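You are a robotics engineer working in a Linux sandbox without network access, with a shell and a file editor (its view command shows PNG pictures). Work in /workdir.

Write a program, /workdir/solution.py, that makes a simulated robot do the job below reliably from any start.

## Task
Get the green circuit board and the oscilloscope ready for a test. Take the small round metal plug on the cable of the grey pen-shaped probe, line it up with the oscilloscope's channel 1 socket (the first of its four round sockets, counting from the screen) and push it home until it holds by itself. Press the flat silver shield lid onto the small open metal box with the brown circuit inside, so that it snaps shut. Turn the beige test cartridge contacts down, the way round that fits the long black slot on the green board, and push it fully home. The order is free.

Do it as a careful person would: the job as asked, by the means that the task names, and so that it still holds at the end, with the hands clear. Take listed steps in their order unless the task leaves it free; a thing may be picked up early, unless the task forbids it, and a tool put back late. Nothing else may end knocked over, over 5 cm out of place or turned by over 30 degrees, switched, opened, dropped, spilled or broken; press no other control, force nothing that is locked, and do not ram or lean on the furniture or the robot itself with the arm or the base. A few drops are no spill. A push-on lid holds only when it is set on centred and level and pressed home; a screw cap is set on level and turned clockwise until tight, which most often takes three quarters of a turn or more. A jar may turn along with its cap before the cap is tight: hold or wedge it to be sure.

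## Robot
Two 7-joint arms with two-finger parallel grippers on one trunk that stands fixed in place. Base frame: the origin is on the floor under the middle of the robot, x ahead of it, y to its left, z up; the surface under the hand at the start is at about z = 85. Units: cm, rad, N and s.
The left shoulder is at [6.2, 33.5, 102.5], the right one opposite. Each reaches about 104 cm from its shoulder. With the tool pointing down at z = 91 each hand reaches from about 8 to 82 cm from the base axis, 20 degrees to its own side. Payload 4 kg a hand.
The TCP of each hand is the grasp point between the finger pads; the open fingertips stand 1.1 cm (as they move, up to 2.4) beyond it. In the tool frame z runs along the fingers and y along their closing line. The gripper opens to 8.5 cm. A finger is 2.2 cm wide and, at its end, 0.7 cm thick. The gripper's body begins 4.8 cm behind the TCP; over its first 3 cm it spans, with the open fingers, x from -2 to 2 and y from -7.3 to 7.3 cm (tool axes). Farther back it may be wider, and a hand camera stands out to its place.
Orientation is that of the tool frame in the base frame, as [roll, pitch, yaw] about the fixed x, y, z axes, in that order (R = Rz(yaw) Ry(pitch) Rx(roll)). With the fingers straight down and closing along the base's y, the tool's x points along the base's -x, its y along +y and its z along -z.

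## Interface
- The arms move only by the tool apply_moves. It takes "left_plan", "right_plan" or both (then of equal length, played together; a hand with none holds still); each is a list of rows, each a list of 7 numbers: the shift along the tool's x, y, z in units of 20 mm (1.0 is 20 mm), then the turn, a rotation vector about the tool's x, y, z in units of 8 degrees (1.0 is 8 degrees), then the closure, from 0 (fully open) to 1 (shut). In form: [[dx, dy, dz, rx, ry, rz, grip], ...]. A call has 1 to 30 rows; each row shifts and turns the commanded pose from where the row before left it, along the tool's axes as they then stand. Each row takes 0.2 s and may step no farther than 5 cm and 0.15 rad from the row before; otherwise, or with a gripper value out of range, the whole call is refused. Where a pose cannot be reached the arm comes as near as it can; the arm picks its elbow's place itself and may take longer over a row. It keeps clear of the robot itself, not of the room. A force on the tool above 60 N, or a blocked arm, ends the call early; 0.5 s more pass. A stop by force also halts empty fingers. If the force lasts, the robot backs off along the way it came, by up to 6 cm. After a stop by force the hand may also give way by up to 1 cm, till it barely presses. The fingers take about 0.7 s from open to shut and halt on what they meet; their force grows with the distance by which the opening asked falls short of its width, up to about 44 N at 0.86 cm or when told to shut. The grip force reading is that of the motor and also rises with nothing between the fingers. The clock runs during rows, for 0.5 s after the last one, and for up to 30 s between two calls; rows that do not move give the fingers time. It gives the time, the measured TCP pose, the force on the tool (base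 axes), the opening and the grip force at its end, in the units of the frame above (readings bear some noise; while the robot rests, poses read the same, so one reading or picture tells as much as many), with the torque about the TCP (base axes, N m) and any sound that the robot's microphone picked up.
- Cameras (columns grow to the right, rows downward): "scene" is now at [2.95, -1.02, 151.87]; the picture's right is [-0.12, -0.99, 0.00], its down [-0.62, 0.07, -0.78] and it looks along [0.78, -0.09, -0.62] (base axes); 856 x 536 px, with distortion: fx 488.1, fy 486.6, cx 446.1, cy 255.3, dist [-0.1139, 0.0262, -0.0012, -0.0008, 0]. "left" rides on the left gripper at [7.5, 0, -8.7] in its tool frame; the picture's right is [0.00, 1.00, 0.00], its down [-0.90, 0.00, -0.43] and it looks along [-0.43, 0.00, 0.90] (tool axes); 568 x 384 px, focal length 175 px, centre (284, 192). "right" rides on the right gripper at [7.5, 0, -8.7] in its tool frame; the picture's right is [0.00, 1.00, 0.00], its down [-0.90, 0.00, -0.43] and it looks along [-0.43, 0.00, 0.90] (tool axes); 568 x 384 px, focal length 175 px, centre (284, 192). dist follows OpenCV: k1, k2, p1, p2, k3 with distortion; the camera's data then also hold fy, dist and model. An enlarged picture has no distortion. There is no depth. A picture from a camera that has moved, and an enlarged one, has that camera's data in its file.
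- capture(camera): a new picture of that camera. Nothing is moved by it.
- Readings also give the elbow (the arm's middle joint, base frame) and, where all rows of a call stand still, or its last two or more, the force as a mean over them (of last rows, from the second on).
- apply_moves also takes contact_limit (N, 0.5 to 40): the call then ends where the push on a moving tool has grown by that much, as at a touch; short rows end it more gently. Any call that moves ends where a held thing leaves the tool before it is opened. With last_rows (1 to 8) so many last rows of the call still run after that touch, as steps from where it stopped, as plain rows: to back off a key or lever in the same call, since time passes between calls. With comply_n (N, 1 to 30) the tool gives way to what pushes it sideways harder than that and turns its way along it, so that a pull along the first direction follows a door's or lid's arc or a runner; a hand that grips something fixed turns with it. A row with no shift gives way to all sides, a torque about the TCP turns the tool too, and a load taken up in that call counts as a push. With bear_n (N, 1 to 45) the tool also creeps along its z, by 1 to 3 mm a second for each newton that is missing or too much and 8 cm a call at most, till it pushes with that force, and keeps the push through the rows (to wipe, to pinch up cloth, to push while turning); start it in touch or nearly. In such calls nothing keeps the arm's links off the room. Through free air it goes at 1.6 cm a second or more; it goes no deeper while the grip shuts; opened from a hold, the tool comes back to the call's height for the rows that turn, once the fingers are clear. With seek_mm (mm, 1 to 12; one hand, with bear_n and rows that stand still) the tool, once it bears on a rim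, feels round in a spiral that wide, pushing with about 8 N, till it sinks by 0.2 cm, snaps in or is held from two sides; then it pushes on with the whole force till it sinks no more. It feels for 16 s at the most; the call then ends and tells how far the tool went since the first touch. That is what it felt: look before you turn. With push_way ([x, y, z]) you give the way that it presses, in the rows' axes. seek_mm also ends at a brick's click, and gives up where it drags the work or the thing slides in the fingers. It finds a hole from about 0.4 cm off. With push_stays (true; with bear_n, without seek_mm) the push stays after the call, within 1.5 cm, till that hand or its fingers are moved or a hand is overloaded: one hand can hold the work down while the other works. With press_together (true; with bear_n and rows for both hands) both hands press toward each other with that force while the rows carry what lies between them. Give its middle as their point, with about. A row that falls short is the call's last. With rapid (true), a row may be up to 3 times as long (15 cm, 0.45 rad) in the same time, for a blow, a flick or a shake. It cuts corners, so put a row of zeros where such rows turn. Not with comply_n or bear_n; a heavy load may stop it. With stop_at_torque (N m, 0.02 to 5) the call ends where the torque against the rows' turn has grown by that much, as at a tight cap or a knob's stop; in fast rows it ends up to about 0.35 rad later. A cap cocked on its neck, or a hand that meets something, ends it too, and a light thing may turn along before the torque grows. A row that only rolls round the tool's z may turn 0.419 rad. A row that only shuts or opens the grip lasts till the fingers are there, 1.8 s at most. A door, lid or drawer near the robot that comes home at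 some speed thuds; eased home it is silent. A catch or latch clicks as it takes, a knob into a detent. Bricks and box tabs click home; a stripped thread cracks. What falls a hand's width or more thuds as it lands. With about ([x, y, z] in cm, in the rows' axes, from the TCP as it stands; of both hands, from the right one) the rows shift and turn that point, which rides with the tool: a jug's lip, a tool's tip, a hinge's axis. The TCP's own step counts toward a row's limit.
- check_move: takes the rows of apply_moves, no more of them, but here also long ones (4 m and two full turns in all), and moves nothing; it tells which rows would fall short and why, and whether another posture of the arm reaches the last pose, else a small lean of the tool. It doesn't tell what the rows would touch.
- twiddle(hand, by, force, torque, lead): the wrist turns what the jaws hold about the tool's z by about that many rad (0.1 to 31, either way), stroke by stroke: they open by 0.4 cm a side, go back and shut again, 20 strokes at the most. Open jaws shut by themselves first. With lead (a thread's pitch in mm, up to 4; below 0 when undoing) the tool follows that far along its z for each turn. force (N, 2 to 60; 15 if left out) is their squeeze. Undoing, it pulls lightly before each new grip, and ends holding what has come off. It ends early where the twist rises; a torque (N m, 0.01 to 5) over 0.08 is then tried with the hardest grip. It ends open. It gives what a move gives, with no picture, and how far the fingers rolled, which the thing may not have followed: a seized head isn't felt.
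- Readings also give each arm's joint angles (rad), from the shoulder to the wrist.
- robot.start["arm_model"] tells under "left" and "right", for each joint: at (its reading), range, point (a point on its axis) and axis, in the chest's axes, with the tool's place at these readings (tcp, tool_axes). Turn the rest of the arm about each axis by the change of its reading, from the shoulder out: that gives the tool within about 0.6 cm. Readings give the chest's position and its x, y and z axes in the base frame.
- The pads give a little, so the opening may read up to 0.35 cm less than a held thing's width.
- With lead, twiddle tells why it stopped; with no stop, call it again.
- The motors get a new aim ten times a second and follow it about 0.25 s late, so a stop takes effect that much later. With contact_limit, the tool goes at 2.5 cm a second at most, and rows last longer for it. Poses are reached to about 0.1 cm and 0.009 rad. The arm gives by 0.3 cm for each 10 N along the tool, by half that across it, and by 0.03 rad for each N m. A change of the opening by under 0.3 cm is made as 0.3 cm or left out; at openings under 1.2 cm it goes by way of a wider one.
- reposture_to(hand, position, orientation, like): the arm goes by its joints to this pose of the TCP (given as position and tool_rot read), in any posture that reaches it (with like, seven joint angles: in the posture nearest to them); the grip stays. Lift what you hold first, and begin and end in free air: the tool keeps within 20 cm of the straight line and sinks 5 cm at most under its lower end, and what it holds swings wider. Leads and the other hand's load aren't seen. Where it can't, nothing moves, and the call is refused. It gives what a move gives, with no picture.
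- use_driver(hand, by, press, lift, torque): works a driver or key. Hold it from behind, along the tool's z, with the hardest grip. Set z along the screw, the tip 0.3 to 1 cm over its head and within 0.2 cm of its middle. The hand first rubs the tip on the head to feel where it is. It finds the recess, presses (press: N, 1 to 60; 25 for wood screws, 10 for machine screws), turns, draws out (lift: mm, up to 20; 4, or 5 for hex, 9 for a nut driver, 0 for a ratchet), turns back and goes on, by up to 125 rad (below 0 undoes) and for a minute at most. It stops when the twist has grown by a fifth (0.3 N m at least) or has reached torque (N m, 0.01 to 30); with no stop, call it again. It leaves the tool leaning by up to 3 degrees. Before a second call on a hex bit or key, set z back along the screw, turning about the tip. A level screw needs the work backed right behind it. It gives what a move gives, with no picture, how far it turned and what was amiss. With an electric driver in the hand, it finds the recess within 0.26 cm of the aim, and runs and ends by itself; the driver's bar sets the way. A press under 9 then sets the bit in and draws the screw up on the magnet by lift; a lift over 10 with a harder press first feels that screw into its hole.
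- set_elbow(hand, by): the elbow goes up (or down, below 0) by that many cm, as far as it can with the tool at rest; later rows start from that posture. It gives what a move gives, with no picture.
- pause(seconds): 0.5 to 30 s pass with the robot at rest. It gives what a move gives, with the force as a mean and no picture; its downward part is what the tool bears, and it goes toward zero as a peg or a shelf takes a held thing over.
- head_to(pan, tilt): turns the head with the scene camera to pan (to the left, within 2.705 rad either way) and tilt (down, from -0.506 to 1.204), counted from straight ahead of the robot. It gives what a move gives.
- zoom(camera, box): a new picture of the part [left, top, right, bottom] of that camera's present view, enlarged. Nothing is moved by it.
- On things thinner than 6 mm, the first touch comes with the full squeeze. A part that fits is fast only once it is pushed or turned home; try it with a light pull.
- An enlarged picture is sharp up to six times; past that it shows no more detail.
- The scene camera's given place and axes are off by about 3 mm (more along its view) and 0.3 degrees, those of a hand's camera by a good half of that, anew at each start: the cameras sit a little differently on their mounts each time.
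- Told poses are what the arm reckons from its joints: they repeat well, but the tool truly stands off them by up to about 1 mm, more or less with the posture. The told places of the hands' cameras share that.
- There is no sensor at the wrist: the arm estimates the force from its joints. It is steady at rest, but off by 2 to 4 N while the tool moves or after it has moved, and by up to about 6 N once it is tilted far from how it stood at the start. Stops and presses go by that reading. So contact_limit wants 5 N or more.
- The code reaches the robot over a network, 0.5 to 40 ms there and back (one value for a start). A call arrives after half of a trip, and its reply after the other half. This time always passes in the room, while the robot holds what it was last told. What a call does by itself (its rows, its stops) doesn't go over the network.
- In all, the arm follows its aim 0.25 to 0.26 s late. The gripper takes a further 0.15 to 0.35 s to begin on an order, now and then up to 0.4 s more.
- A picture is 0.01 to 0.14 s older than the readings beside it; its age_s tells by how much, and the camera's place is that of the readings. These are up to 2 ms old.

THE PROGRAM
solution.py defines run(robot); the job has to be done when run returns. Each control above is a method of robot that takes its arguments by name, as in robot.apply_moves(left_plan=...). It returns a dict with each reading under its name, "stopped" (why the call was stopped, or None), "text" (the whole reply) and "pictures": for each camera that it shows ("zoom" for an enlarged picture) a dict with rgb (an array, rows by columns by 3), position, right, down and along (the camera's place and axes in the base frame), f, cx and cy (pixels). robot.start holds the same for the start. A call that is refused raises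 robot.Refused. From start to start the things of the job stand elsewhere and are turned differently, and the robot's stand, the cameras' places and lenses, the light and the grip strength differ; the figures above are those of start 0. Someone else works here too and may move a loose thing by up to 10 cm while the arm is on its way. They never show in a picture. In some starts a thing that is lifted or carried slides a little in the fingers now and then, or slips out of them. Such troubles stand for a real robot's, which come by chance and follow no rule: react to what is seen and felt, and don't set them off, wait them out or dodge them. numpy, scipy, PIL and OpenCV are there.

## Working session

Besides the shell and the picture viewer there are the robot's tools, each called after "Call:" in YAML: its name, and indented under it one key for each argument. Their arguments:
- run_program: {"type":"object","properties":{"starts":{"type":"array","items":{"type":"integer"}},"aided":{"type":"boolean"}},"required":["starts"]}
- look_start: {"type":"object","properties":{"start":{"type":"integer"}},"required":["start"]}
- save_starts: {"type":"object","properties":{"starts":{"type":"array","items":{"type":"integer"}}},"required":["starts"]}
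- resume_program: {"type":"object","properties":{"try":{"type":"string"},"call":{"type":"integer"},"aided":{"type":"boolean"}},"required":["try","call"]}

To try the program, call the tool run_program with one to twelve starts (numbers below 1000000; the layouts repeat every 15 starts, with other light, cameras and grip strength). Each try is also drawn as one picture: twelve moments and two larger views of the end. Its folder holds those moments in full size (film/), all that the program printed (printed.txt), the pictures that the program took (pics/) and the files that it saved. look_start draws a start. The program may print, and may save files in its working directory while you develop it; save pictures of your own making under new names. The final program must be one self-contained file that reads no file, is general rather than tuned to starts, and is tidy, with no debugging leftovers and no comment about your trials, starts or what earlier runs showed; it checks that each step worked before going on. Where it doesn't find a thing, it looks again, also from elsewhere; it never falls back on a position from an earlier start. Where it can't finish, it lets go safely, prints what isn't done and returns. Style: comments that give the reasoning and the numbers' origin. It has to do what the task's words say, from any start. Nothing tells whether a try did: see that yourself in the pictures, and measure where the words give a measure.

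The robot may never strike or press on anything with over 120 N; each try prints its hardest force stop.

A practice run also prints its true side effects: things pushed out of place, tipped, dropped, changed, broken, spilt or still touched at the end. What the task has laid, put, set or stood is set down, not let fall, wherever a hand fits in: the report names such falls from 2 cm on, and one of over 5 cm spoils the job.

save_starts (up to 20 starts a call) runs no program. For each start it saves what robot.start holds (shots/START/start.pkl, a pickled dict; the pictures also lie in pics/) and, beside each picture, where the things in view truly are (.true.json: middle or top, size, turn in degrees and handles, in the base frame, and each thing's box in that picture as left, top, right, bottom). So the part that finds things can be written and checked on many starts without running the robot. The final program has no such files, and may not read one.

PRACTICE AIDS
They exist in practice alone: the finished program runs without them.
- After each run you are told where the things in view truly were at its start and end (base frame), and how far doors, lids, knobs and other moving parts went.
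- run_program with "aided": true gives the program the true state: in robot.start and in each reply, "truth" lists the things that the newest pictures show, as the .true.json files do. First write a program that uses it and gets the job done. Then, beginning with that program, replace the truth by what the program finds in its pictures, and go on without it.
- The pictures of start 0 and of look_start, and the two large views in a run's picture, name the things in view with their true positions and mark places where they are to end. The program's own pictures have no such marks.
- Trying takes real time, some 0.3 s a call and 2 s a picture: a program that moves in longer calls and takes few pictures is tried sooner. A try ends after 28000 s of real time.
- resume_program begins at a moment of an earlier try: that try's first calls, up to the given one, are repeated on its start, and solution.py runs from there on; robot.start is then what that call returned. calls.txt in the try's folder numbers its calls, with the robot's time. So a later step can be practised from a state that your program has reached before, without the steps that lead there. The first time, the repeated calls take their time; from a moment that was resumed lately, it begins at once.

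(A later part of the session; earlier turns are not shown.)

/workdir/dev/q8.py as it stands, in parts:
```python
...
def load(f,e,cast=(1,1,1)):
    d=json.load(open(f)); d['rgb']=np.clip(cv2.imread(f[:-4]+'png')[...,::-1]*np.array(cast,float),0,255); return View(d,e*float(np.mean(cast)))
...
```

Call:
run_program:
  starts: [1099,1092,1040,1098,1054,1045,1004,1056,1010,1011,1012,1014]

```text
start 1099: the program ran to its end; ended at 242 s after 160 calls; force stops 0; side effects: none; picture: runs/045_start1099/film.png
truly, at the start (base frame, cm): probe plug middle [71.3, -54.0, 85.7], turned -90.0 degrees; oscilloscope middle [96.7, 7.8, 94.3], turned -90.0 degrees; modulator box middle [47.4, 6.1, 86.4], turned 178.0 degrees; circuit board middle [75.7, 7.9, 86.3], turned 6.0 degrees; scrap tin middle [48.5, -14.0, 87.0], turned -90.0 degrees; power connector middle [54.7, 14.6, 86.2], turned -161.0 degrees
truly, at the end (base frame, cm): probe plug middle [88.8, 5.8, 88.3], turned -90.0 degrees; oscilloscope middle [96.9, 7.8, 94.3], turned -89.0 degrees; modulator box middle [47.5, 6.2, 86.4], turned 178.0 degrees; circuit board middle [75.5, 5.1, 86.3], turned 6.0 degrees; frequency button middle [91.1, 22.0, 98.4], slid to -0.0 (shut 0.0, open 0.2); peak volts button middle [91.1, 22.0, 96.4], slid to -0.0 (shut 0.0, open 0.2); test cartridge middle [77.0, -1.4, 89.9], turned 6.0 degrees; trace up button middle [91.1, 22.0, 94.4], slid to -0.0 (shut 0.0, open 0.2); auto button middle [91.4, -2.3, 99.2], slid to -0.0 (shut 0.0, open 0.2); trace down button middle [91.1, 22.0, 92.4], slid to -0.0 (shut 0.0, open 0.2); volts knob middle [90.8, 1.1, 94.0], turned to 0.0 degrees (shut 0.0, open 270.0); run stop button middle [91.5, -5.7,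 99.2], slid to -0.0 (shut 0.0, open 0.2); timebase knob middle [90.8, -2.7, 94.0], turned to 0.0 degrees (shut 0.0, open 270.0); wire middle [61.4, 10.0, 85.5]; wire middle [61.5, 10.6, 85.4]; wire middle [61.2, 10.1, 85.4]
truly, parts that move: channel switch slides from 0 (shut) to 4 (open) mm: -0 at the start, -0 to -0 on the way, 0 at the end; output button slides from 0 (shut) to 2 (open) mm: -0 at the start, -0 to -0 on the way, -0 at the end; oscilloscope power button slides from 0 (shut) to 2 (open) mm: -0 at the start, -0 to -0 on the way, -0 at the end; voltage dial turns from 0 (shut) to 270 (open) degrees: 0 at the start, 0 to 0 on the way, 0 at the end; power supply switch turns from 0 (shut) to 24 (open) degrees: -0 at the start, -0 to -0 on the way, -0 at the end; volts knob turns from 0 (shut) to 270 (open) degrees: 0 at the start, 0 to 0 on the way, 0 at the end; timebase knob turns from 0 (shut) to 270 (open) degrees: 0 at the start, 0 to 0 on the way, 0 at the end; auto button slides from 0 (shut) to 2 (open) mm: -0 at the start, -0 to -0 on the way, -0 at the end
242.0 #160 All three steps are done.

start 1092: the program ran to its end; ended at 219 s after 156 calls; force stops 0; side effects: none; picture: runs/045_start1092/film.png
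truly, at the start (base frame, cm): probe plug middle [71.3, -54.0, 85.7], turned -90.0 degrees; oscilloscope middle [96.6, 7.8, 94.3], turned -90.0 degrees; modulator box middle [56.5, 33.9, 86.4], turned -31.0 degrees; circuit board middle [66.7, 5.6, 86.3], turned -90.0 degrees; scrap tin middle [48.5, -14.0, 87.0], turned -90.0 degrees
truly, at the end (base frame, cm): probe plug middle [88.9, 5.8, 88.3], turned -91.0 degrees; oscilloscope middle [96.9, 7.9, 94.3], turned -89.0 degrees; modulator box middle [56.5, 33.9, 86.4], turned -31.0 degrees; circuit board middle [66.7, 5.6, 86.3], turned -90.0 degrees; frequency button middle [91.1, 22.0, 98.4], slid to -0.0 (shut 0.0, open 0.2); peak volts button middle [91.1, 22.0, 96.4], slid to -0.0 (shut 0.0, open 0.2); test cartridge middle [60.2, 4.8, 89.9], turned -90.0 degrees; trace up button middle [91.1, 22.0, 94.4], slid to -0.0 (shut 0.0, open 0.2); auto button middle [91.5, -2.3, 99.2], slid to -0.0 (shut 0.0, open 0.2); volts knob middle [90.9, 1.1, 94.0], turned to 0.0 degrees (shut 0.0, open 270.0); trace down button middle [91.1, 22.0, 92.4], slid to -0.0 (shut 0.0, open 0.2); run stop button middle [91.6, -5.7, 99.2], slid to -0.0 (shut 0.0, open 0.2); timebase knob middle [91.0, -2.7, 94.0], turned to 0.0 degrees (shut 0.0, open 270.0); oscilloscope power button middle [91.2, 20.6, 88.0], slid to -0.0 (shut 0.0, open 0.2); board power switch middle [56.6, 13.4, 87.3], slid to 0.0 (shut 0.0, open 0.5); wire middle [72.0, 19.6, 85.4]
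truly, parts that move: channel switch slides from 0 (shut) to 4 (open) mm: 0 at the start, 0 to 0 on the way, 0 at the end; output button slides from 0 (shut) to 2 (open) mm: -0 at the start, -0 to -0 on the way, -0 at the end; voltage dial turns from 0 (shut) to 270 (open) degrees: 0 at the start, 0 to 0 on the way, 0 at the end; extractor switch turns from 0 (shut) to 24 (open) degrees: -0 at the start, -0 to -0 on the way, -0 at the end; volts knob turns from 0 (shut) to 270 (open) degrees: 0 at the start, 0 to 0 on the way, 0 at the end; timebase knob turns from 0 (shut) to 270 (open) degrees: 0 at the start, 0 to 0 on the way, 0 at the end; reset button slides from 0 (shut) to 2 (open) mm: -0 at the start, -0 to -0 on the way, -0 at the end; board power switch slides from 0 (shut) to 5 (open) mm: 0 at the start, 0 to 0 on the way, 0 at the end
218.8 #156 All three steps are done.

start 1040: the program ran to its end; ended at 228 s after 156 calls; force stops 0; side effects: none; picture: runs/045_start1040/film.png
truly, at the start (base frame, cm): probe plug middle [71.3, -59.0, 85.7], turned -90.0 degrees; oscilloscope middle [96.7, 2.8, 94.3], turned -90.0 degrees; modulator box middle [64.0, 28.6, 86.4], turned 46.0 degrees; circuit board middle [66.7, 0.6, 86.3], turned -90.0 degrees; scrap tin middle [48.5, -19.0, 87.0], turned -90.0 degrees; reset button middle [56.5, -6.7, 86.7], slid to -0.0 (shut 0.0, open 0.2); pulled capacitor middle [54.6, 11.8, 85.5], turned 105.0 degrees
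truly, at the end (base frame, cm): probe plug middle [88.9, 0.9, 88.3], turned -90.0 degrees; oscilloscope middle [96.9, 2.9, 94.3], turned -89.0 degrees; modulator box middle [64.1, 28.6, 86.4], turned 46.0 degrees; circuit board middle [66.7, 0.6, 86.3], turned -90.0 degrees; frequency button middle [91.1, 17.0, 98.4], slid to -0.0 (shut 0.0, open 0.2); peak volts button middle [91.1, 17.0, 96.4], slid to -0.0 (shut 0.0, open 0.2); trace up button middle [91.1, 17.0, 94.4], slid to -0.0 (shut 0.0, open 0.2); auto button middle [91.4, -7.3, 99.2], slid to -0.0 (shut 0.0, open 0.2); test cartridge middle [60.2, -0.2, 89.9], turned -90.0 degrees; trace down button middle [91.1, 17.0, 92.4], slid to -0.0 (shut 0.0, open 0.2); volts knob middle [90.8, -3.9, 94.0], turned to -0.0 degrees (shut 0.0, open 270.0); run stop button middle [91.5, -10.7, 99.2], slid to -0.0 (shut 0.0, open 0.2); timebase knob middle [90.9, -7.7, 94.0], turned to -0.0 degrees (shut 0.0, open 270.0); oscilloscope power button middle [91.2, 15.6, 88.0], slid to -0.0 (shut 0.0, open 0.2); wire middle [72.0, 14.5, 85.4]; wire middle [71.4, 14.7, 85.4]
truly, parts that move: reset button slides from 0 (shut) to 2 (open) mm: -0 at the start, -0 to -0 on the way, -0 at the end; board power switch slides from 0 (shut) to 5 (open) mm: 0 at the start, 0 to 0 on the way, 0 at the end; channel switch slides from 0 (shut) to 4 (open) mm: 0 at the start, 0 to 0 on the way, 0 at the end; output button slides from 0 (shut) to 2 (open) mm: -0 at the start, -0 to -0 on the way, -0 at the end; oscilloscope power button slides from 0 (shut) to 2 (open) mm: -0 at the start, -0 to -0 on the way, -0 at the end; voltage dial turns from 0 (shut) to 270 (open) degrees: 0 at the start, 0 to 0 on the way, 0 at the end; extractor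 switch turns from 0 (shut) to 24 (open) degrees: -0 at the start, -0 to -0 on the way, -0 at the end; volts knob turns from 0 (shut) to 270 (open) degrees: 0 at the start, 0 to 0 on the way, -0 at the end
227.9 #156 All three steps are done.

start 1098: the program ran to its end; ended at 1782 s after 1470 calls; force stops 0; side effects: none; picture: runs/045_start1098/film.png
truly, at the start (base frame, cm): probe plug middle [71.3, -54.0, 85.7], turned -90.0 degrees; oscilloscope middle [96.7, 7.8, 94.3], turned -90.0 degrees; modulator box middle [48.9, 9.5, 86.4], turned 100.0 degrees; circuit board middle [66.7, 5.6, 86.3], turned -90.0 degrees; scrap tin middle [48.5, -14.0, 87.0], turned -90.0 degrees
truly, at the end (base frame, cm): probe plug middle [88.9, 5.9, 88.3], turned -91.0 degrees; oscilloscope middle [96.9, 7.9, 94.3], turned -89.0 degrees; modulator box middle [48.9, 9.5, 86.4], turned 100.0 degrees; circuit board middle [66.7, 5.6, 86.3], turned -90.0 degrees; frequency button middle [91.2, 22.0, 98.4], slid to -0.0 (shut 0.0, open 0.2); peak volts button middle [91.2, 22.0, 96.4], slid to -0.0 (shut 0.0, open 0.2); trace up button middle [91.2, 22.0, 94.4], slid to -0.0 (shut 0.0, open 0.2); auto button middle [91.4, -2.3, 99.2], slid to -0.0 (shut 0.0, open 0.2); volts knob middle [90.8, 1.1, 94.0], turned to 0.0 degrees (shut 0.0, open 270.0); trace down button middle [91.2, 22.0, 92.4], slid to -0.0 (shut 0.0, open 0.2); run stop button middle [91.4, -5.7, 99.2], slid to -0.0 (shut 0.0, open 0.2); timebase knob middle [90.8, -2.7, 94.0], turned to 0.0 degrees (shut 0.0, open 270.0); oscilloscope power button middle [91.2, 20.6, 88.0], slid to -0.0 (shut 0.0, open 0.2); wire middle [72.0, 19.5, 85.4]; wire middle [71.4, 19.7, 85.4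]; wire middle [71.6, 19.9, 85.4]
truly, parts that move: channel switch slides from 0 (shut) to 4 (open) mm: 0 at the start, 0 to 0 on the way, 0 at the end; output button slides from 0 (shut) to 2 (open) mm: -0 at the start, -0 to -0 on the way, -0 at the end; auto button slides from 0 (shut) to 2 (open) mm: -0 at the start, -0 to -0 on the way, -0 at the end; volts knob turns from 0 (shut) to 270 (open) degrees: 0 at the start, 0 to 0 on the way, 0 at the end; board power switch slides from 0 (shut) to 5 (open) mm: 0 at the start, 0 to 0 on the way, 0 at the end; reset button slides from 0 (shut) to 2 (open) mm: -0 at the start, -0 to -0 on the way, -0 at the end; frequency button slides from 0 (shut) to 2 (open) mm: -0 at the start, -0 to -0 on the way, -0 at the end; peak volts button slides from 0 (shut) to 2 (open) mm: -0 at the start, -0 to -0 on the way, -0 at the end
127.7 #102 Trouble: the lid is nowhere to be seen.
229.9 #186 Trouble: the lid is nowhere to be seen.
333.8 #270 Trouble: the lid is nowhere to be seen.
440.6 #354 Trouble: the lid is nowhere to be seen.
552.8 #450 Trouble: the lid is nowhere to be seen.
654.0 #534 Trouble: the lid is nowhere to be seen.
757.1 #618 Trouble: the lid is nowhere to be seen.
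855.2 #702 Trouble: the lid is nowhere to be seen.
968.4 #798 Trouble: the lid is nowhere to be seen.
1071.0 #882 Trouble: the lid is nowhere to be seen.
1172.1 #966 Trouble: the lid is nowhere to be seen.
1272.4 #1050 Trouble: the lid is nowhere to be seen.
1303.4 #1075 Trouble: the left hand missed the cartridge.
1318.9 #1089 Trouble: the left hand missed the cartridge.
1333.1 #1102 Trouble: the left hand missed the cartridge.
1346.3 #1115 Trouble: the left hand missed the cartridge.
1383.8 #1144 Trouble: the left hand missed the cartridge.
1397.0 #1157 Trouble: the left hand missed the cartridge.
1411.2 #1170 Trouble: the left hand missed the cartridge.
1424.2 #1183 Trouble: the left hand missed the cartridge.
1462.7 #1212 Trouble: the left hand missed the cartridge.
1481.8 #1226 Trouble: the left hand missed the cartridge.
1594.7 #1324 Trouble: the cartridge is nowhere to be seen.
1693.5 #1403 Trouble: the cartridge is nowhere to be seen.
1781.6 #1470 Not done: shutting the lid, seating the cartridge.

start 1054: the program ran to its end; ended at 303 s after 198 calls; force stops 0; side effects: none; picture: runs/045_start1054/film.png
truly, at the start (base frame, cm): probe plug middle [71.3, -54.0, 85.7], turned -90.0 degrees; oscilloscope middle [96.7, 7.8, 94.3], turned -90.0 degrees; modulator box middle [47.4, 6.1, 86.4], turned 178.0 degrees; circuit board middle [75.7, 7.9, 86.3], turned 6.0 degrees; scrap tin middle [48.5, -14.0, 87.0], turned -90.0 degrees; power connector middle [54.7, 14.6, 86.2], turned -161.0 degrees
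truly, at the end (base frame, cm): probe plug middle [88.8, 5.8, 88.3], turned -91.0 degrees; oscilloscope middle [96.9, 7.8, 94.3], turned -89.0 degrees; modulator box middle [47.4, 6.1, 86.4], turned 178.0 degrees; circuit board middle [75.6, 5.3, 86.3], turned 6.0 degrees; frequency button middle [91.1, 22.0, 98.4], slid to -0.0 (shut 0.0, open 0.2); peak volts button middle [91.1, 22.0, 96.4], slid to -0.0 (shut 0.0, open 0.2); test cartridge middle [77.1, -1.3, 89.9], turned 6.0 degrees; trace up button middle [91.1, 22.0, 94.4], slid to -0.0 (shut 0.0, open 0.2); auto button middle [91.5, -2.3, 99.2], slid to -0.0 (shut 0.0, open 0.2); volts knob middle [90.8, 1.1, 94.0], turned to 0.0 degrees (shut 0.0, open 270.0); trace down button middle [91.1, 22.0, 92.4], slid to -0.0 (shut 0.0, open 0.2); board power switch middle [69.0, -5.5, 87.3], slid to 0.0 (shut 0.0, open 0.5); run stop button middle [91.5, -5.7, 99.2], slid to -0.0 (shut 0.0, open 0.2); timebase knob middle [90.9, -2.7, 94.0], turned to 0.0 degrees (shut 0.0, open 270.0); wire middle [61.5, 10.1, 85.5]; wire middle [61.5, 10.7, 85.4]
truly, parts that move: channel switch slides from 0 (shut) to 4 (open) mm: -0 at the start, -0 to -0 on the way, 0 at the end; output button slides from 0 (shut) to 2 (open) mm: -0 at the start, -0 to -0 on the way, -0 at the end; extractor switch turns from 0 (shut) to 24 (open) degrees: -0 at the start, -0 to -0 on the way, -0 at the end; voltage dial turns from 0 (shut) to 270 (open) degrees: 0 at the start, 0 to 0 on the way, 0 at the end; volts knob turns from 0 (shut) to 270 (open) degrees: 0 at the start, 0 to 0 on the way, 0 at the end; timebase knob turns from 0 (shut) to 270 (open) degrees: 0 at the start, 0 to 0 on the way, 0 at the end; auto button slides from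 0 (shut) to 2 (open) mm: -0 at the start, -0 to -0 on the way, -0 at the end; trigger level knob turns from 0 (shut) to 270 (open) degrees: 135 at the start, 135 to 135 on the way, 135 at the end
 59.9 #38 Trouble: stopped in row 24 (left hand): the held thing left the tool; the commanded pose is now the measured one.
 86.2 #58 Trouble: the left hand missed the lid.
303.5 #198 All three steps are done.

start 1045: the program ran to its end; ended at 239 s after 161 calls; force stops 0; side effects: none; picture: runs/045_start1045/film.png
truly, at the start (base frame, cm): probe plug middle [71.3, -49.0, 85.7], turned -90.0 degrees; oscilloscope middle [96.7, 12.8, 94.3], turned -90.0 degrees; modulator box middle [63.7, 36.0, 86.4], turned 104.0 degrees; circuit board middle [66.7, 10.6, 86.3], turned -90.0 degrees; scrap tin middle [48.5, -9.0, 87.0], turned -90.0 degrees; reset button middle [56.5, 3.3, 86.7], slid to -0.0 (shut 0.0, open 0.2); board power switch middle [56.6, 18.3, 87.3], slid to 0.0 (shut 0.0, open 0.5); pulled capacitor middle [54.6, 21.8, 85.5], turned 105.0 degrees; pulled capacitor middle [56.0, 24.9, 85.5], turned -56.0 degrees; pulled capacitor middle [57.1, 22.3, 85.5], turned 129.0 degrees
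truly, at the end (base frame, cm): probe plug middle [89.0, 10.8, 88.3], turned -89.0 degrees; oscilloscope middle [97.0, 12.9, 94.3], turned -88.0 degrees; modulator box middle [63.9, 36.0, 86.4], turned 103.0 degrees; circuit board middle [66.7, 10.6, 86.3], turned -90.0 degrees; frequency button middle [91.1, 26.9, 98.4], slid to -0.0 (shut 0.0, open 0.2); peak volts button middle [91.1, 26.9, 96.4], slid to -0.0 (shut 0.0, open 0.2); test cartridge middle [60.2, 9.8, 89.9], turned -90.0 degrees; trace up button middle [91.1, 26.9, 94.4], slid to -0.0 (shut 0.0, open 0.2); auto button middle [91.7, 2.7, 99.2], slid to -0.0 (shut 0.0, open 0.2); volts knob middle [91.0, 6.0, 94.0], turned to -0.0 degrees (shut 0.0, open 270.0); run stop button middle [91.8, -0.7, 99.2], slid to -0.0 (shut 0.0, open 0.2); timebase knob middle [91.1, 2.2, 94.0], turned to -0.0 degrees (shut 0.0, open 270.0); board power switch middle [56.7, 18.4, 87.3], slid to 0.0 (shut 0.0, open 0.5); reset button middle [56.6, 3.3, 86.7], slid to -0.0 (shut 0.0, open 0.2); wire middle [72.0, 24.5, 85.4]; wire middle [71.4, 24.7, 85.4]
truly, parts that move: reset button slides from 0 (shut) to 2 (open) mm: -0 at the start, -0 to -0 on the way, -0 at the end; board power switch slides from 0 (shut) to 5 (open) mm: 0 at the start, 0 to 0 on the way, 0 at the end; channel switch slides from 0 (shut) to 4 (open) mm: 0 at the start, 0 to 0 on the way, 0 at the end; output button slides from 0 (shut) to 2 (open) mm: -0 at the start, -0 to -0 on the way, -0 at the end; voltage dial turns from 0 (shut) to 270 (open) degrees: 0 at the start, 0 to 0 on the way, 0 at the end; extractor switch turns from 0 (shut) to 24 (open) degrees: -0 at the start, -0 to -0 on the way, -0 at the end; oscilloscope power button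 slides from 0 (shut) to 2 (open) mm: -0 at the start, -0 to -0 on the way, -0 at the end; volts knob turns from 0 (shut) to 270 (open) degrees: 0 at the start, 0 to 0 on the way, -0 at the end
239.3 #161 All three steps are done.

start 1004: the program ran to its end; ended at 259 s after 181 calls; force stops 0; side effects: none; picture: runs/045_start1004/film.png
truly, at the start (base frame, cm): probe plug middle [71.3, -54.0, 85.7], turned -90.0 degrees; oscilloscope middle [96.7, 7.8, 94.3], turned -90.0 degrees; modulator box middle [60.0, 27.6, 86.4], turned -25.0 degrees; circuit board middle [69.1, 4.2, 86.3], turned -86.0 degrees; scrap tin middle [48.5, -14.0, 87.0], turned -90.0 degrees
truly, at the end (base frame, cm): probe plug middle [88.7, 5.9, 88.3], turned -91.0 degrees; oscilloscope middle [96.8, 7.8, 94.3], turned -90.0 degrees; modulator box middle [60.1, 27.6, 86.4], turned -25.0 degrees; circuit board middle [69.1, 4.2, 86.3], turned -86.0 degrees; frequency button middle [91.2, 22.0, 98.4], slid to -0.0 (shut 0.0, open 0.2); peak volts button middle [91.2, 22.0, 96.4], slid to -0.0 (shut 0.0, open 0.2); test cartridge middle [62.7, 3.0, 89.9], turned -87.0 degrees; trace up button middle [91.2, 22.0, 94.4], slid to -0.0 (shut 0.0, open 0.2); auto button middle [91.3, -2.3, 99.2], slid to -0.0 (shut 0.0, open 0.2); trace down button middle [91.2, 22.0, 92.4], slid to -0.0 (shut 0.0, open 0.2); volts knob middle [90.7, 1.1, 94.0], turned to 0.0 degrees (shut 0.0, open 270.0); run stop button middle [91.3, -5.7, 99.2], slid to -0.0 (shut 0.0, open 0.2); timebase knob middle [90.7, -2.7, 94.0], turned to 0.0 degrees (shut 0.0, open 270.0); board power switch middle [58.6, 11.3, 87.3], slid to 0.0 (shut 0.0, open 0.5); oscilloscope power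 button middle [91.2, 20.6, 88.0], slid to -0.0 (shut 0.0, open 0.2); wire middle [73.5, 18.5, 85.4]
truly, parts that move: board power switch slides from 0 (shut) to 5 (open) mm: 0 at the start, 0 to 0 on the way, 0 at the end; oscilloscope power button slides from 0 (shut) to 2 (open) mm: -0 at the start, -0 to -0 on the way, -0 at the end; channel switch slides from 0 (shut) to 4 (open) mm: 0 at the start, 0 to 0 on the way, 0 at the end; output button slides from 0 (shut) to 2 (open) mm: -0 at the start, -0 to -0 on the way, -0 at the end; voltage dial turns from 0 (shut) to 270 (open) degrees: 0 at the start, 0 to 0 on the way, 0 at the end; extractor switch turns from 0 (shut) to 24 (open) degrees: -0 at the start, -0 to -0 on the way, -0 at the end; timebase knob turns from 0 (shut) to 270 (open) degrees: 0 at the start, 0 to 0 on the way, 0 at the end; trigger level knob turns from 0 (shut) to 270 (open) degrees: 135 at the start, 135 to 135 on the way, 135 at the end
 58.0 #41 Trouble: stopped in row 12 (left hand): the held thing left the tool; the commanded pose is now the measured one.
259.2 #181 All three steps are done.

start 1056: the program ran to its end; ended at 245 s after 160 calls; force stops 0; side effects: none; picture: runs/045_start1056/film.png
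truly, at the start (base frame, cm): probe plug middle [71.3, -54.0, 85.7], turned -90.0 degrees; oscilloscope middle [96.7, 7.8, 94.3], turned -90.0 degrees; modulator box middle [63.5, 26.3, 86.4], turned 177.0 degrees; circuit board middle [66.7, 5.6, 86.3], turned -90.0 degrees; scrap tin middle [48.5, -14.0, 87.0], turned -90.0 degrees
truly, at the end (base frame, cm): probe plug middle [88.7, 5.9, 88.4], turned -91.0 degrees; oscilloscope middle [96.8, 7.8, 94.3], turned -89.0 degrees; modulator box middle [63.5, 26.3, 86.4], turned 177.0 degrees; circuit board middle [66.7, 5.6, 86.3], turned -90.0 degrees; frequency button middle [91.1, 22.0, 98.4], slid to -0.0 (shut 0.0, open 0.2); peak volts button middle [91.1, 22.0, 96.4], slid to -0.0 (shut 0.0, open 0.2); trace up button middle [91.1, 22.0, 94.4], slid to -0.0 (shut 0.0, open 0.2); test cartridge middle [60.2, 4.9, 89.9], turned -90.0 degrees; auto button middle [91.3, -2.3, 99.2], slid to -0.0 (shut 0.0, open 0.2); trace down button middle [91.1, 22.0, 92.4], slid to -0.0 (shut 0.0, open 0.2); volts knob middle [90.7, 1.1, 94.0], turned to 0.0 degrees (shut 0.0, open 270.0); run stop button middle [91.4, -5.7, 99.2], slid to -0.0 (shut 0.0, open 0.2); timebase knob middle [90.8, -2.7, 94.0], turned to 0.0 degrees (shut 0.0, open 270.0); oscilloscope power button middle [91.2, 20.6, 88.0], slid to -0.0 (shut 0.0, open 0.2); wire middle [72.0, 19.5, 85.4]; wire middle [71.4, 19.7, 85.4]
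truly, parts that move: channel switch slides from 0 (shut) to 4 (open) mm: 0 at the start, 0 to 0 on the way, 0 at the end; board power switch slides from 0 (shut) to 5 (open) mm: 0 at the start, 0 to 0 on the way, 0 at the end; output button slides from 0 (shut) to 2 (open) mm: -0 at the start, -0 to -0 on the way, -0 at the end; voltage dial turns from 0 (shut) to 270 (open) degrees: 0 at the start, 0 to 0 on the way, 0 at the end; extractor switch turns from 0 (shut) to 24 (open) degrees: -0 at the start, -0 to -0 on the way, -0 at the end; timebase knob turns from 0 (shut) to 270 (open) degrees: 0 at the start, 0 to 0 on the way, 0 at the end; reset button slides from 0 (shut) to 2 (open) mm: -0 at the start, -0 to -0 on the way, -0 at the end; volts knob turns from 0 (shut) to 270 (open) degrees: 0 at the start, 0 to 0 on the way, 0 at the end
244.6 #160 All three steps are done.

start 1010: the program ran to its end; ended at 323 s after 212 calls; force stops 0; side effects: none; picture: runs/045_start1010/film.png
truly, at the start (base frame, cm): probe plug middle [71.3, -59.0, 85.7], turned -90.0 degrees; oscilloscope middle [96.7, 2.8, 94.3], turned -90.0 degrees; modulator box middle [64.0, 28.6, 86.4], turned 46.0 degrees; circuit board middle [66.7, 0.6, 86.3], turned -90.0 degrees; scrap tin middle [48.5, -19.0, 87.0], turned -90.0 degrees
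truly, at the end (base frame, cm): probe plug middle [89.0, 0.8, 88.3], turned -91.0 degrees; oscilloscope middle [97.0, 2.9, 94.3], turned -89.0 degrees; modulator box middle [64.0, 28.5, 86.4], turned 46.0 degrees; circuit board middle [66.7, 0.6, 86.3], turned -90.0 degrees; frequency button middle [91.1, 17.0, 98.4], slid to -0.0 (shut 0.0, open 0.2); peak volts button middle [91.1, 17.0, 96.4], slid to -0.0 (shut 0.0, open 0.2); trace up button middle [91.1, 17.0, 94.4], slid to -0.0 (shut 0.0, open 0.2); auto button middle [91.7, -7.3, 99.2], slid to -0.0 (shut 0.0, open 0.2); test cartridge middle [60.2, -0.1, 89.9], turned -90.0 degrees; trace down button middle [91.1, 17.0, 92.4], slid to -0.0 (shut 0.0, open 0.2); volts knob middle [91.0, -4.0, 94.0], turned to -0.0 degrees (shut 0.0, open 270.0); run stop button middle [91.7, -10.7, 99.2], slid to -0.0 (shut 0.0, open 0.2); timebase knob middle [91.1, -7.8, 94.0], turned to -0.0 degrees (shut 0.0, open 270.0); oscilloscope power button middle [91.2, 15.6, 88.0], slid to -0.0 (shut 0.0, open 0.2); trigger level knob middle [91.2, -11.3, 94.0], turned to 135.0 degrees (shut 0.0, open 270.0); wire middle [72.0, 14.5, 85.4]
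truly, parts that move: channel switch slides from 0 (shut) to 4 (open) mm: 0 at the start, 0 to 0 on the way, 0 at the end; output button slides from 0 (shut) to 2 (open) mm: -0 at the start, -0 to -0 on the way, -0 at the end; voltage dial turns from 0 (shut) to 270 (open) degrees: 0 at the start, 0 to 0 on the way, 0 at the end; extractor switch turns from 0 (shut) to 24 (open) degrees: -0 at the start, -0 to -0 on the way, -0 at the end; timebase knob turns from 0 (shut) to 270 (open) degrees: 0 at the start, 0 to 0 on the way, -0 at the end; reset button slides from 0 (shut) to 2 (open) mm: -0 at the start, -0 to -0 on the way, -0 at the end; board power switch slides from 0 (shut) to 5 (open) mm: 0 at the start, 0 to 0 on the way, 0 at the end; volts knob turns from 0 (shut) to 270 (open) degrees: 0 at the start, 0 to 0 on the way, -0 at the end
 52.5 #37 Trouble: stopped in row 5 (left hand): the held thing left the tool; the commanded pose is now the measured one.
 83.7 #56 Trouble: stopped in row 14 (left hand): the held thing left the tool; the commanded pose is now the measured one.
116.2 #74 Trouble: the left hand missed the lid.
322.8 #212 All three steps are done.

start 1011: the program ran to its end; ended at 222 s after 154 calls; force stops 0; side effects: none; picture: runs/045_start1011/film.png
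truly, at the start (base frame, cm): probe plug middle [71.3, -54.0, 85.7], turned -90.0 degrees; oscilloscope middle [96.7, 7.8, 94.3], turned -90.0 degrees; modulator box middle [63.5, 26.3, 86.4], turned 177.0 degrees; circuit board middle [66.7, 5.6, 86.3], turned -90.0 degrees; scrap tin middle [48.5, -14.0, 87.0], turned -90.0 degrees
truly, at the end (base frame, cm): probe plug middle [88.7, 5.8, 88.3], turned -90.0 degrees; oscilloscope middle [96.8, 7.8, 94.3], turned -89.0 degrees; modulator box middle [63.6, 26.3, 86.4], turned 177.0 degrees; circuit board middle [66.7, 5.6, 86.3], turned -90.0 degrees; frequency button middle [91.1, 22.0, 98.4], slid to -0.0 (shut 0.0, open 0.2); peak volts button middle [91.1, 22.0, 96.4], slid to -0.0 (shut 0.0, open 0.2); trace up button middle [91.1, 22.0, 94.4], slid to -0.0 (shut 0.0, open 0.2); test cartridge middle [60.2, 4.8, 89.9], turned -90.0 degrees; auto button middle [91.4, -2.3, 99.2], slid to -0.0 (shut 0.0, open 0.2); volts knob middle [90.8, 1.1, 94.0], turned to 0.0 degrees (shut 0.0, open 270.0); trace down button middle [91.1, 22.0, 92.4], slid to -0.0 (shut 0.0, open 0.2); run stop button middle [91.4, -5.7, 99.2], slid to -0.0 (shut 0.0, open 0.2); timebase knob middle [90.8, -2.7, 94.0], turned to 0.0 degrees (shut 0.0, open 270.0); oscilloscope power button middle [91.2, 20.6, 88.0], slid to -0.0 (shut 0.0, open 0.2); wire middle [72.0, 19.5, 85.4]; wire middle [71.4, 19.7, 85.4]
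truly, parts that move: channel switch slides from 0 (shut) to 4 (open) mm: 0 at the start, 0 to 0 on the way, 0 at the end; board power switch slides from 0 (shut) to 5 (open) mm: 0 at the start, 0 to 0 on the way, 0 at the end; output button slides from 0 (shut) to 2 (open) mm: -0 at the start, -0 to -0 on the way, -0 at the end; voltage dial turns from 0 (shut) to 270 (open) degrees: 0 at the start, 0 to 0 on the way, 0 at the end; extractor switch turns from 0 (shut) to 24 (open) degrees: -0 at the start, -0 to -0 on the way, -0 at the end; timebase knob turns from 0 (shut) to 270 (open) degrees: 0 at the start, 0 to 0 on the way, 0 at the end; reset button slides from 0 (shut) to 2 (open) mm: -0 at the start, -0 to -0 on the way, -0 at the end; volts knob turns from 0 (shut) to 270 (open) degrees: 0 at the start, 0 to 0 on the way, 0 at the end
221.7 #154 All three steps are done.

start 1012: the program ran to its end; ended at 223 s after 156 calls; force stops 0; side effects: none; picture: runs/045_start1012/film.png
truly, at the start (base frame, cm): probe plug middle [71.3, -54.0, 85.7], turned -90.0 degrees; oscilloscope middle [96.7, 7.8, 94.3], turned -90.0 degrees; modulator box middle [51.4, 37.1, 86.4], turned -51.0 degrees; circuit board middle [66.7, 5.6, 86.3], turned -90.0 degrees; scrap tin middle [48.5, -14.0, 87.0], turned -90.0 degrees; reset button middle [56.5, -1.7, 86.7], slid to -0.0 (shut 0.0, open 0.2)
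truly, at the end (base frame, cm): probe plug middle [88.8, 5.9, 88.4], turned -91.0 degrees; oscilloscope middle [96.9, 7.9, 94.3], turned -89.0 degrees; modulator box middle [51.4, 37.1, 86.4], turned -51.0 degrees; circuit board middle [66.7, 5.6, 86.3], turned -90.0 degrees; frequency button middle [91.1, 22.0, 98.4], slid to -0.0 (shut 0.0, open 0.2); peak volts button middle [91.1, 22.0, 96.4], slid to -0.0 (shut 0.0, open 0.2); trace up button middle [91.1, 22.0, 94.4], slid to -0.0 (shut 0.0, open 0.2); test cartridge middle [60.2, 4.8, 89.9], turned -90.0 degrees; auto button middle [91.5, -2.3, 99.2], slid to -0.0 (shut 0.0, open 0.2); volts knob middle [90.9, 1.1, 94.0], turned to 0.0 degrees (shut 0.0, open 270.0); trace down button middle [91.1, 22.0, 92.4], slid to -0.0 (shut 0.0, open 0.2); run stop button middle [91.6, -5.7, 99.2], slid to -0.0 (shut 0.0, open 0.2); timebase knob middle [91.0, -2.7, 94.0], turned to 0.0 degrees (shut 0.0, open 270.0); oscilloscope power button middle [91.2, 20.6, 88.0], slid to -0.0 (shut 0.0, open 0.2); wire middle [72.0, 19.5, 85.4]; wire middle [71.4, 19.7, 85.4]
truly, parts that move: reset button slides from 0 (shut) to 2 (open) mm: -0 at the start, -0 to -0 on the way, -0 at the end; board power switch slides from 0 (shut) to 5 (open) mm: 0 at the start, 0 to 0 on the way, 0 at the end; channel switch slides from 0 (shut) to 4 (open) mm: 0 at the start, 0 to 0 on the way, 0 at the end; frequency button slides from 0 (shut) to 2 (open) mm: -0 at the start, -0 to -0 on the way, -0 at the end; output button slides from 0 (shut) to 2 (open) mm: -0 at the start, -0 to -0 on the way, -0 at the end; oscilloscope power button slides from 0 (shut) to 2 (open) mm: -0 at the start, -0 to -0 on the way, -0 at the end; voltage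 dial turns from 0 (shut) to 270 (open) degrees: 0 at the start, 0 to 0 on the way, 0 at the end; extractor switch turns from 0 (shut) to 24 (open) degrees: -0 at the start, -0 to -0 on the way, -0 at the end
222.8 #156 All three steps are done.

start 1014: the program ran to its end; ended at 246 s after 158 calls; force stops 0; side effects: none; picture: runs/045_start1014/film.png
truly, at the start (base frame, cm): probe plug middle [71.3, -54.0, 85.7], turned -90.0 degrees; oscilloscope middle [96.7, 7.8, 94.3], turned -90.0 degrees; modulator box middle [65.1, 37.3, 86.4], turned -142.0 degrees; circuit board middle [66.7, 5.6, 86.3], turned -90.0 degrees; scrap tin middle [48.5, -14.0, 87.0], turned -90.0 degrees; board power switch middle [56.6, 13.3, 87.3], slid to 0.0 (shut 0.0, open 0.5)
truly, at the end (base frame, cm): probe plug middle [88.7, 5.9, 88.4], turned -91.0 degrees; oscilloscope middle [96.7, 7.8, 94.3], turned -90.0 degrees; modulator box middle [65.1, 37.3, 86.4], turned -142.0 degrees; circuit board middle [66.8, 5.6, 86.3], turned -90.0 degrees; frequency button middle [91.1, 22.0, 98.4], slid to -0.0 (shut 0.0, open 0.2); peak volts button middle [91.1, 22.0, 96.4], slid to -0.0 (shut 0.0, open 0.2); trace up button middle [91.1, 22.0, 94.4], slid to -0.0 (shut 0.0, open 0.2); test cartridge middle [60.2, 4.8, 89.9], turned -90.0 degrees; auto button middle [91.2, -2.3, 99.2], slid to -0.0 (shut 0.0, open 0.2); volts knob middle [90.6, 1.1, 94.0], turned to 0.0 degrees (shut 0.0, open 270.0); trace down button middle [91.1, 22.0, 92.4], slid to -0.0 (shut 0.0, open 0.2); run stop button middle [91.2, -5.7, 99.2], slid to -0.0 (shut 0.0, open 0.2); timebase knob middle [90.6, -2.7, 94.0], turned to 0.0 degrees (shut 0.0, open 270.0); oscilloscope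 power button middle [91.2, 20.6, 88.0], slid to -0.0 (shut 0.0, open 0.2); wire middle [72.0, 19.5, 85.4]; wire middle [71.4, 19.7, 85.4]
truly, parts that move: board power switch slides from 0 (shut) to 5 (open) mm: 0 at the start, 0 to 0 on the way, 0 at the end; channel switch slides from 0 (shut) to 4 (open) mm: 0 at the start, 0 to 0 on the way, 0 at the end; output button slides from 0 (shut) to 2 (open) mm: -0 at the start, -0 to -0 on the way, -0 at the end; oscilloscope power button slides from 0 (shut) to 2 (open) mm: -0 at the start, -0 to -0 on the way, -0 at the end; voltage dial turns from 0 (shut) to 270 (open) degrees: 0 at the start, 0 to 0 on the way, 0 at the end; power supply switch turns from 0 (shut) to 24 (open) degrees: -0 at the start, -0 to -0 on the way, -0 at the end; timebase knob turns from 0 (shut) to 270 (open) degrees: 0 at the start, 0 to 0 on the way, 0 at the end; reset button slides from 0 (shut) to 2 (open) mm: -0 at the start, -0 to -0 on the way, -0 at the end
246.1 #158 All three steps are done.
```

```bash
cd /workdir; r=runs/045_start1098; head -16 $r/log.txt | cut -c1-150; grep -n "cartridge" $r/log.txt | head -8 | cut -c1-170; ls $r/v_0* | xargs -n1 basename | tr '\n' ' '; python3 - <<'E'
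import pickle,glob,cv2,numpy as np
r='/workdir/runs/045_start1098/'
fs=[glob.glob(r+f'v_0{k}_*.pkl') for k in range(1,10)]; fs=[f[0] for f in fs if f]
ims=[cv2.imread(r+'pics/000_left.png')[...,::-1]]+[pickle.load(open(f,'rb'))['rgb'] for f in fs][:5]
cv2.imwrite('/workdir/view/m.png',np.vstack([np.hstack(ims[:3]),np.hstack(ims[3:6])])[...,::-1])
E
```

```text
  5.8 camera left [-0.1   0.11 -0.1 ] match 1.00
 13.9 camera right [-0.    0.03 -0.17] match 1.00
 25.1 locate box head [ 48.7    9.2   87.39 -82.     1.  ] [0.87]
 29.9 unfold left [-18.  -9.  24.  96.   1.  83.  13.] [ 0. 20.  1. 72. -0. 88.  1.] 4.8 s
 34.3 locate box v3 [ 49.2    9.6   87.39 -80.     1.  ] [0.93]
 34.3 measure box v4 [ 49.2    9.55  87.42 -80.37   0.  ] match [0.88]
 35.3 locate lid head [72.4 36.8 85.6 90.   1. ] [0.99]
 43.1 locate lid v5 None [0.57]
 43.1 measure lid v6 None match [0.37 0.36]
 57.4 locate lid head [72.4 36.8 85.6 90.   1. ] [0.99]
 61.5 unfold left [-28.  -8.  17.  95.  -0.  83.  15.] [-1. 20.  0. 72.  0. 88.  1.] 4.1 s
 64.8 locate lid v7 None [0.55]
 64.8 measure lid v8 None match [0.56 0.56]
 78.9 locate lid head None [0.74]
 89.5 locate lid head None [0.74]
 94.2 unfold left [-26.  -8.  18.  96.   0.  83.  15.] [-1. 20. -1. 72.  1. 88.  1.] 4.7 s
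200:1286.7 locate cartridge head [87.9 48.2 85.9  0.   1. ] [0.93]
202:1295.0 locate cartridge v219 None [0.34]
203:1295.0 measure cartridge v220 [87.9  48.15 85.71 -0.08  0.  ] match [0.66]
204:1297.2 measure cartridge v221 [87.81 47.96 85.86 -0.09  0.  ] match [0.73]
207:1303.4 seize cartridge call 1075 opening 0.0 grip 20.5 F [ 2.9 -2.4 -1.3] tcp z 89.23 in tool [-1.66 -0.24  2.94]
208:1303.4 #1075 Trouble: the left hand missed the cartridge.
209:1308.6 locate cartridge v222 None [0.29]
210:1308.6 measure cartridge v223 [88.18 49.77 85.93  1.6   0.  ] match [0.63]
v_01_fingers_left.pkl v_02_fingers_right.pkl v_03_wide_box.pkl v_04_at_box.pkl v_05_wide_lid.pkl v_06_at_lid.pkl v_07_wide_lid.pkl v_08_at_lid.pkl 
```

View /workdir/view/m.png

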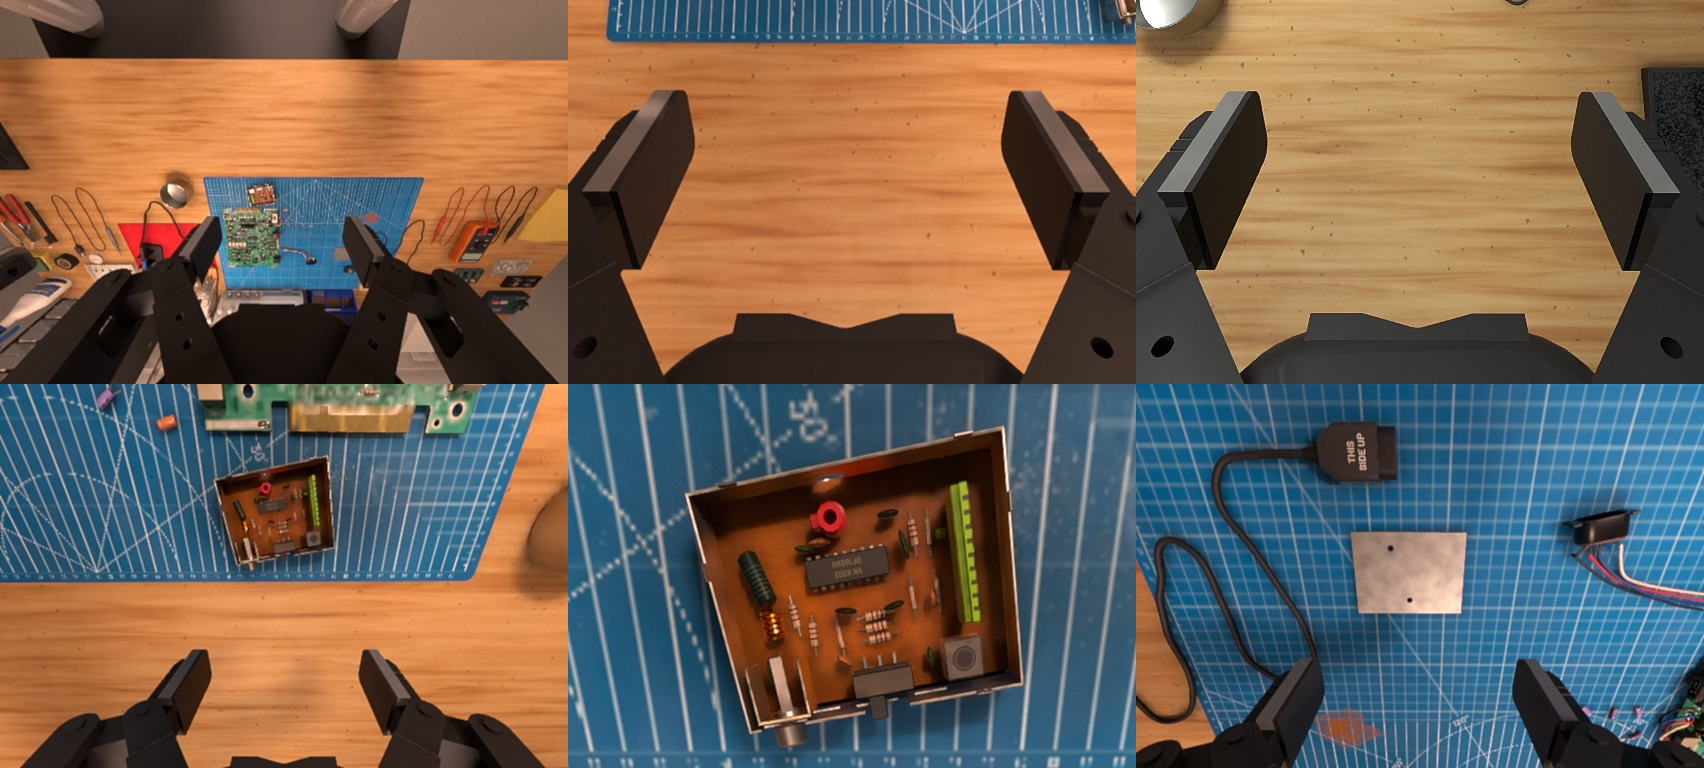

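```bash
cd /workdir; ls; ls dev; wc -l dev/p*.py; cat dev/mk.sh; cat dev/p0_head.py
```

```text
dev
pics
runs
shots
solution.py
start0
view
base.py
c1.py
cal.py
cal0.pkl
dbg.py
e1.py
e10.py
e11.py
e12.py
e13.py
e2.py
e3.py
e4.py
e5.py
e6.py
e7.py
e8.py
e9.py
ends.py
f1.py
f10.py
f11.py
f2.py
f3.py
f4.py
f5.py
f6.py
f7.py
f8.py
f9.py
final_v10.py
final_v9.py
g1.py
g2.py
g3.py
g4.py
g5.py
g6.py
h1.py
h10.py
h2.py
h3.py
h4.py
h5.py
h6.py
h7.py
h8.py
h9.py
inj.py
inj2.py
inj3.py
inj4.py
inj5.py
inj6.py
inj7.py
k1.py
lab.py
lab8.py
m0.py
m1.py
m2.py
m3.py
m4.py
m5.py
mk.sh
mont.py
n1.py
n2.py
n3.py
n4.py
n5.py
n6.py
n7.py
p0_head.py
p1_core.py
p1_core_v10.py
p1_core_v4.py
p1_core_v6.py
p1_core_v7.py
p1_core_v8.py
p1_core_v9.py
p2_before.py
p2_vision.py
p2_vision_v10.py
p2_vision_v4.py
p2_vision_v6.py
p2_vision_v7.py
p2_vision_v8.py
p2_vision_v9.py
p3_job.py
p3_job_v1.py
p3_job_v10.py
p3_job_v2.py
p3_job_v3.py
p3_job_v4.py
p3_job_v5.py
p3_job_v6.py
p3_job_v7.py
p3_job_v8.py
p3_job_v9.py
q1.py
q10.py
q11.py
q12.py
q13.py
q2.py
q3.py
q4.py
q5.py
q6.py
q7.py
q8.py
q9.py
sol_022.py
sub.py
sv.py
t.py
t_post.py
tiles.pkl
views0.pkl
views1.pkl
vm.py
x1.py
    16 dev/p0_head.py
   331 dev/p1_core.py
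   324 dev/p1_core_v10.py
   269 dev/p1_core_v4.py
   274 dev/p1_core_v6.py
   277 dev/p1_core_v7.py
   311 dev/p1_core_v8.py
   324 dev/p1_core_v9.py
   387 dev/p2_before.py
   387 dev/p2_vision.py
   387 dev/p2_vision_v10.py
   313 dev/p2_vision_v4.py
   332 dev/p2_vision_v6.py
   347 dev/p2_vision_v7.py
   379 dev/p2_vision_v8.py
   386 dev/p2_vision_v9.py
   694 dev/p3_job.py
   408 dev/p3_job_v1.py
   688 dev/p3_job_v10.py
   414 dev/p3_job_v2.py
   472 dev/p3_job_v3.py
   475 dev/p3_job_v4.py
   583 dev/p3_job_v5.py
   607 dev/p3_job_v6.py
   643 dev/p3_job_v7.py
   674 dev/p3_job_v8.py
   679 dev/p3_job_v9.py
 11381 total
#!/bin/sh
cd /workdir
if [ "$1" = final ]; then cat dev/p0_head.py dev/p1_core.py dev/p2_vision.py dev/p3_job.py > solution.py
else cat dev/p1_core.py dev/p2_vision.py dev/p3_job.py dev/dbg.py $@ > solution.py; fi
python3 -c "import ast;ast.parse(open('solution.py').read())" && wc -l solution.py
"""Get the circuit board and the oscilloscope ready for a test.

1. The left hand presses the shield lid onto its box.
2. The left hand takes the cartridge and passes it to the right one, which pushes
   it into the board's slot, contacts down.
3. The right hand pushes the probe's plug into socket 1, while the left one holds
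   the oscilloscope down.

The head's pictures tell by its colours roughly where a part lies. A hand's camera
then measures it by its edges. The same camera measures the part in the fingers, so
its errors cancel when the two are lined up.

A step is done when its catch is heard to snap and the part is seen to stay after
the fingers have left it. Otherwise the step is tried again from what is then seen.
"""
```

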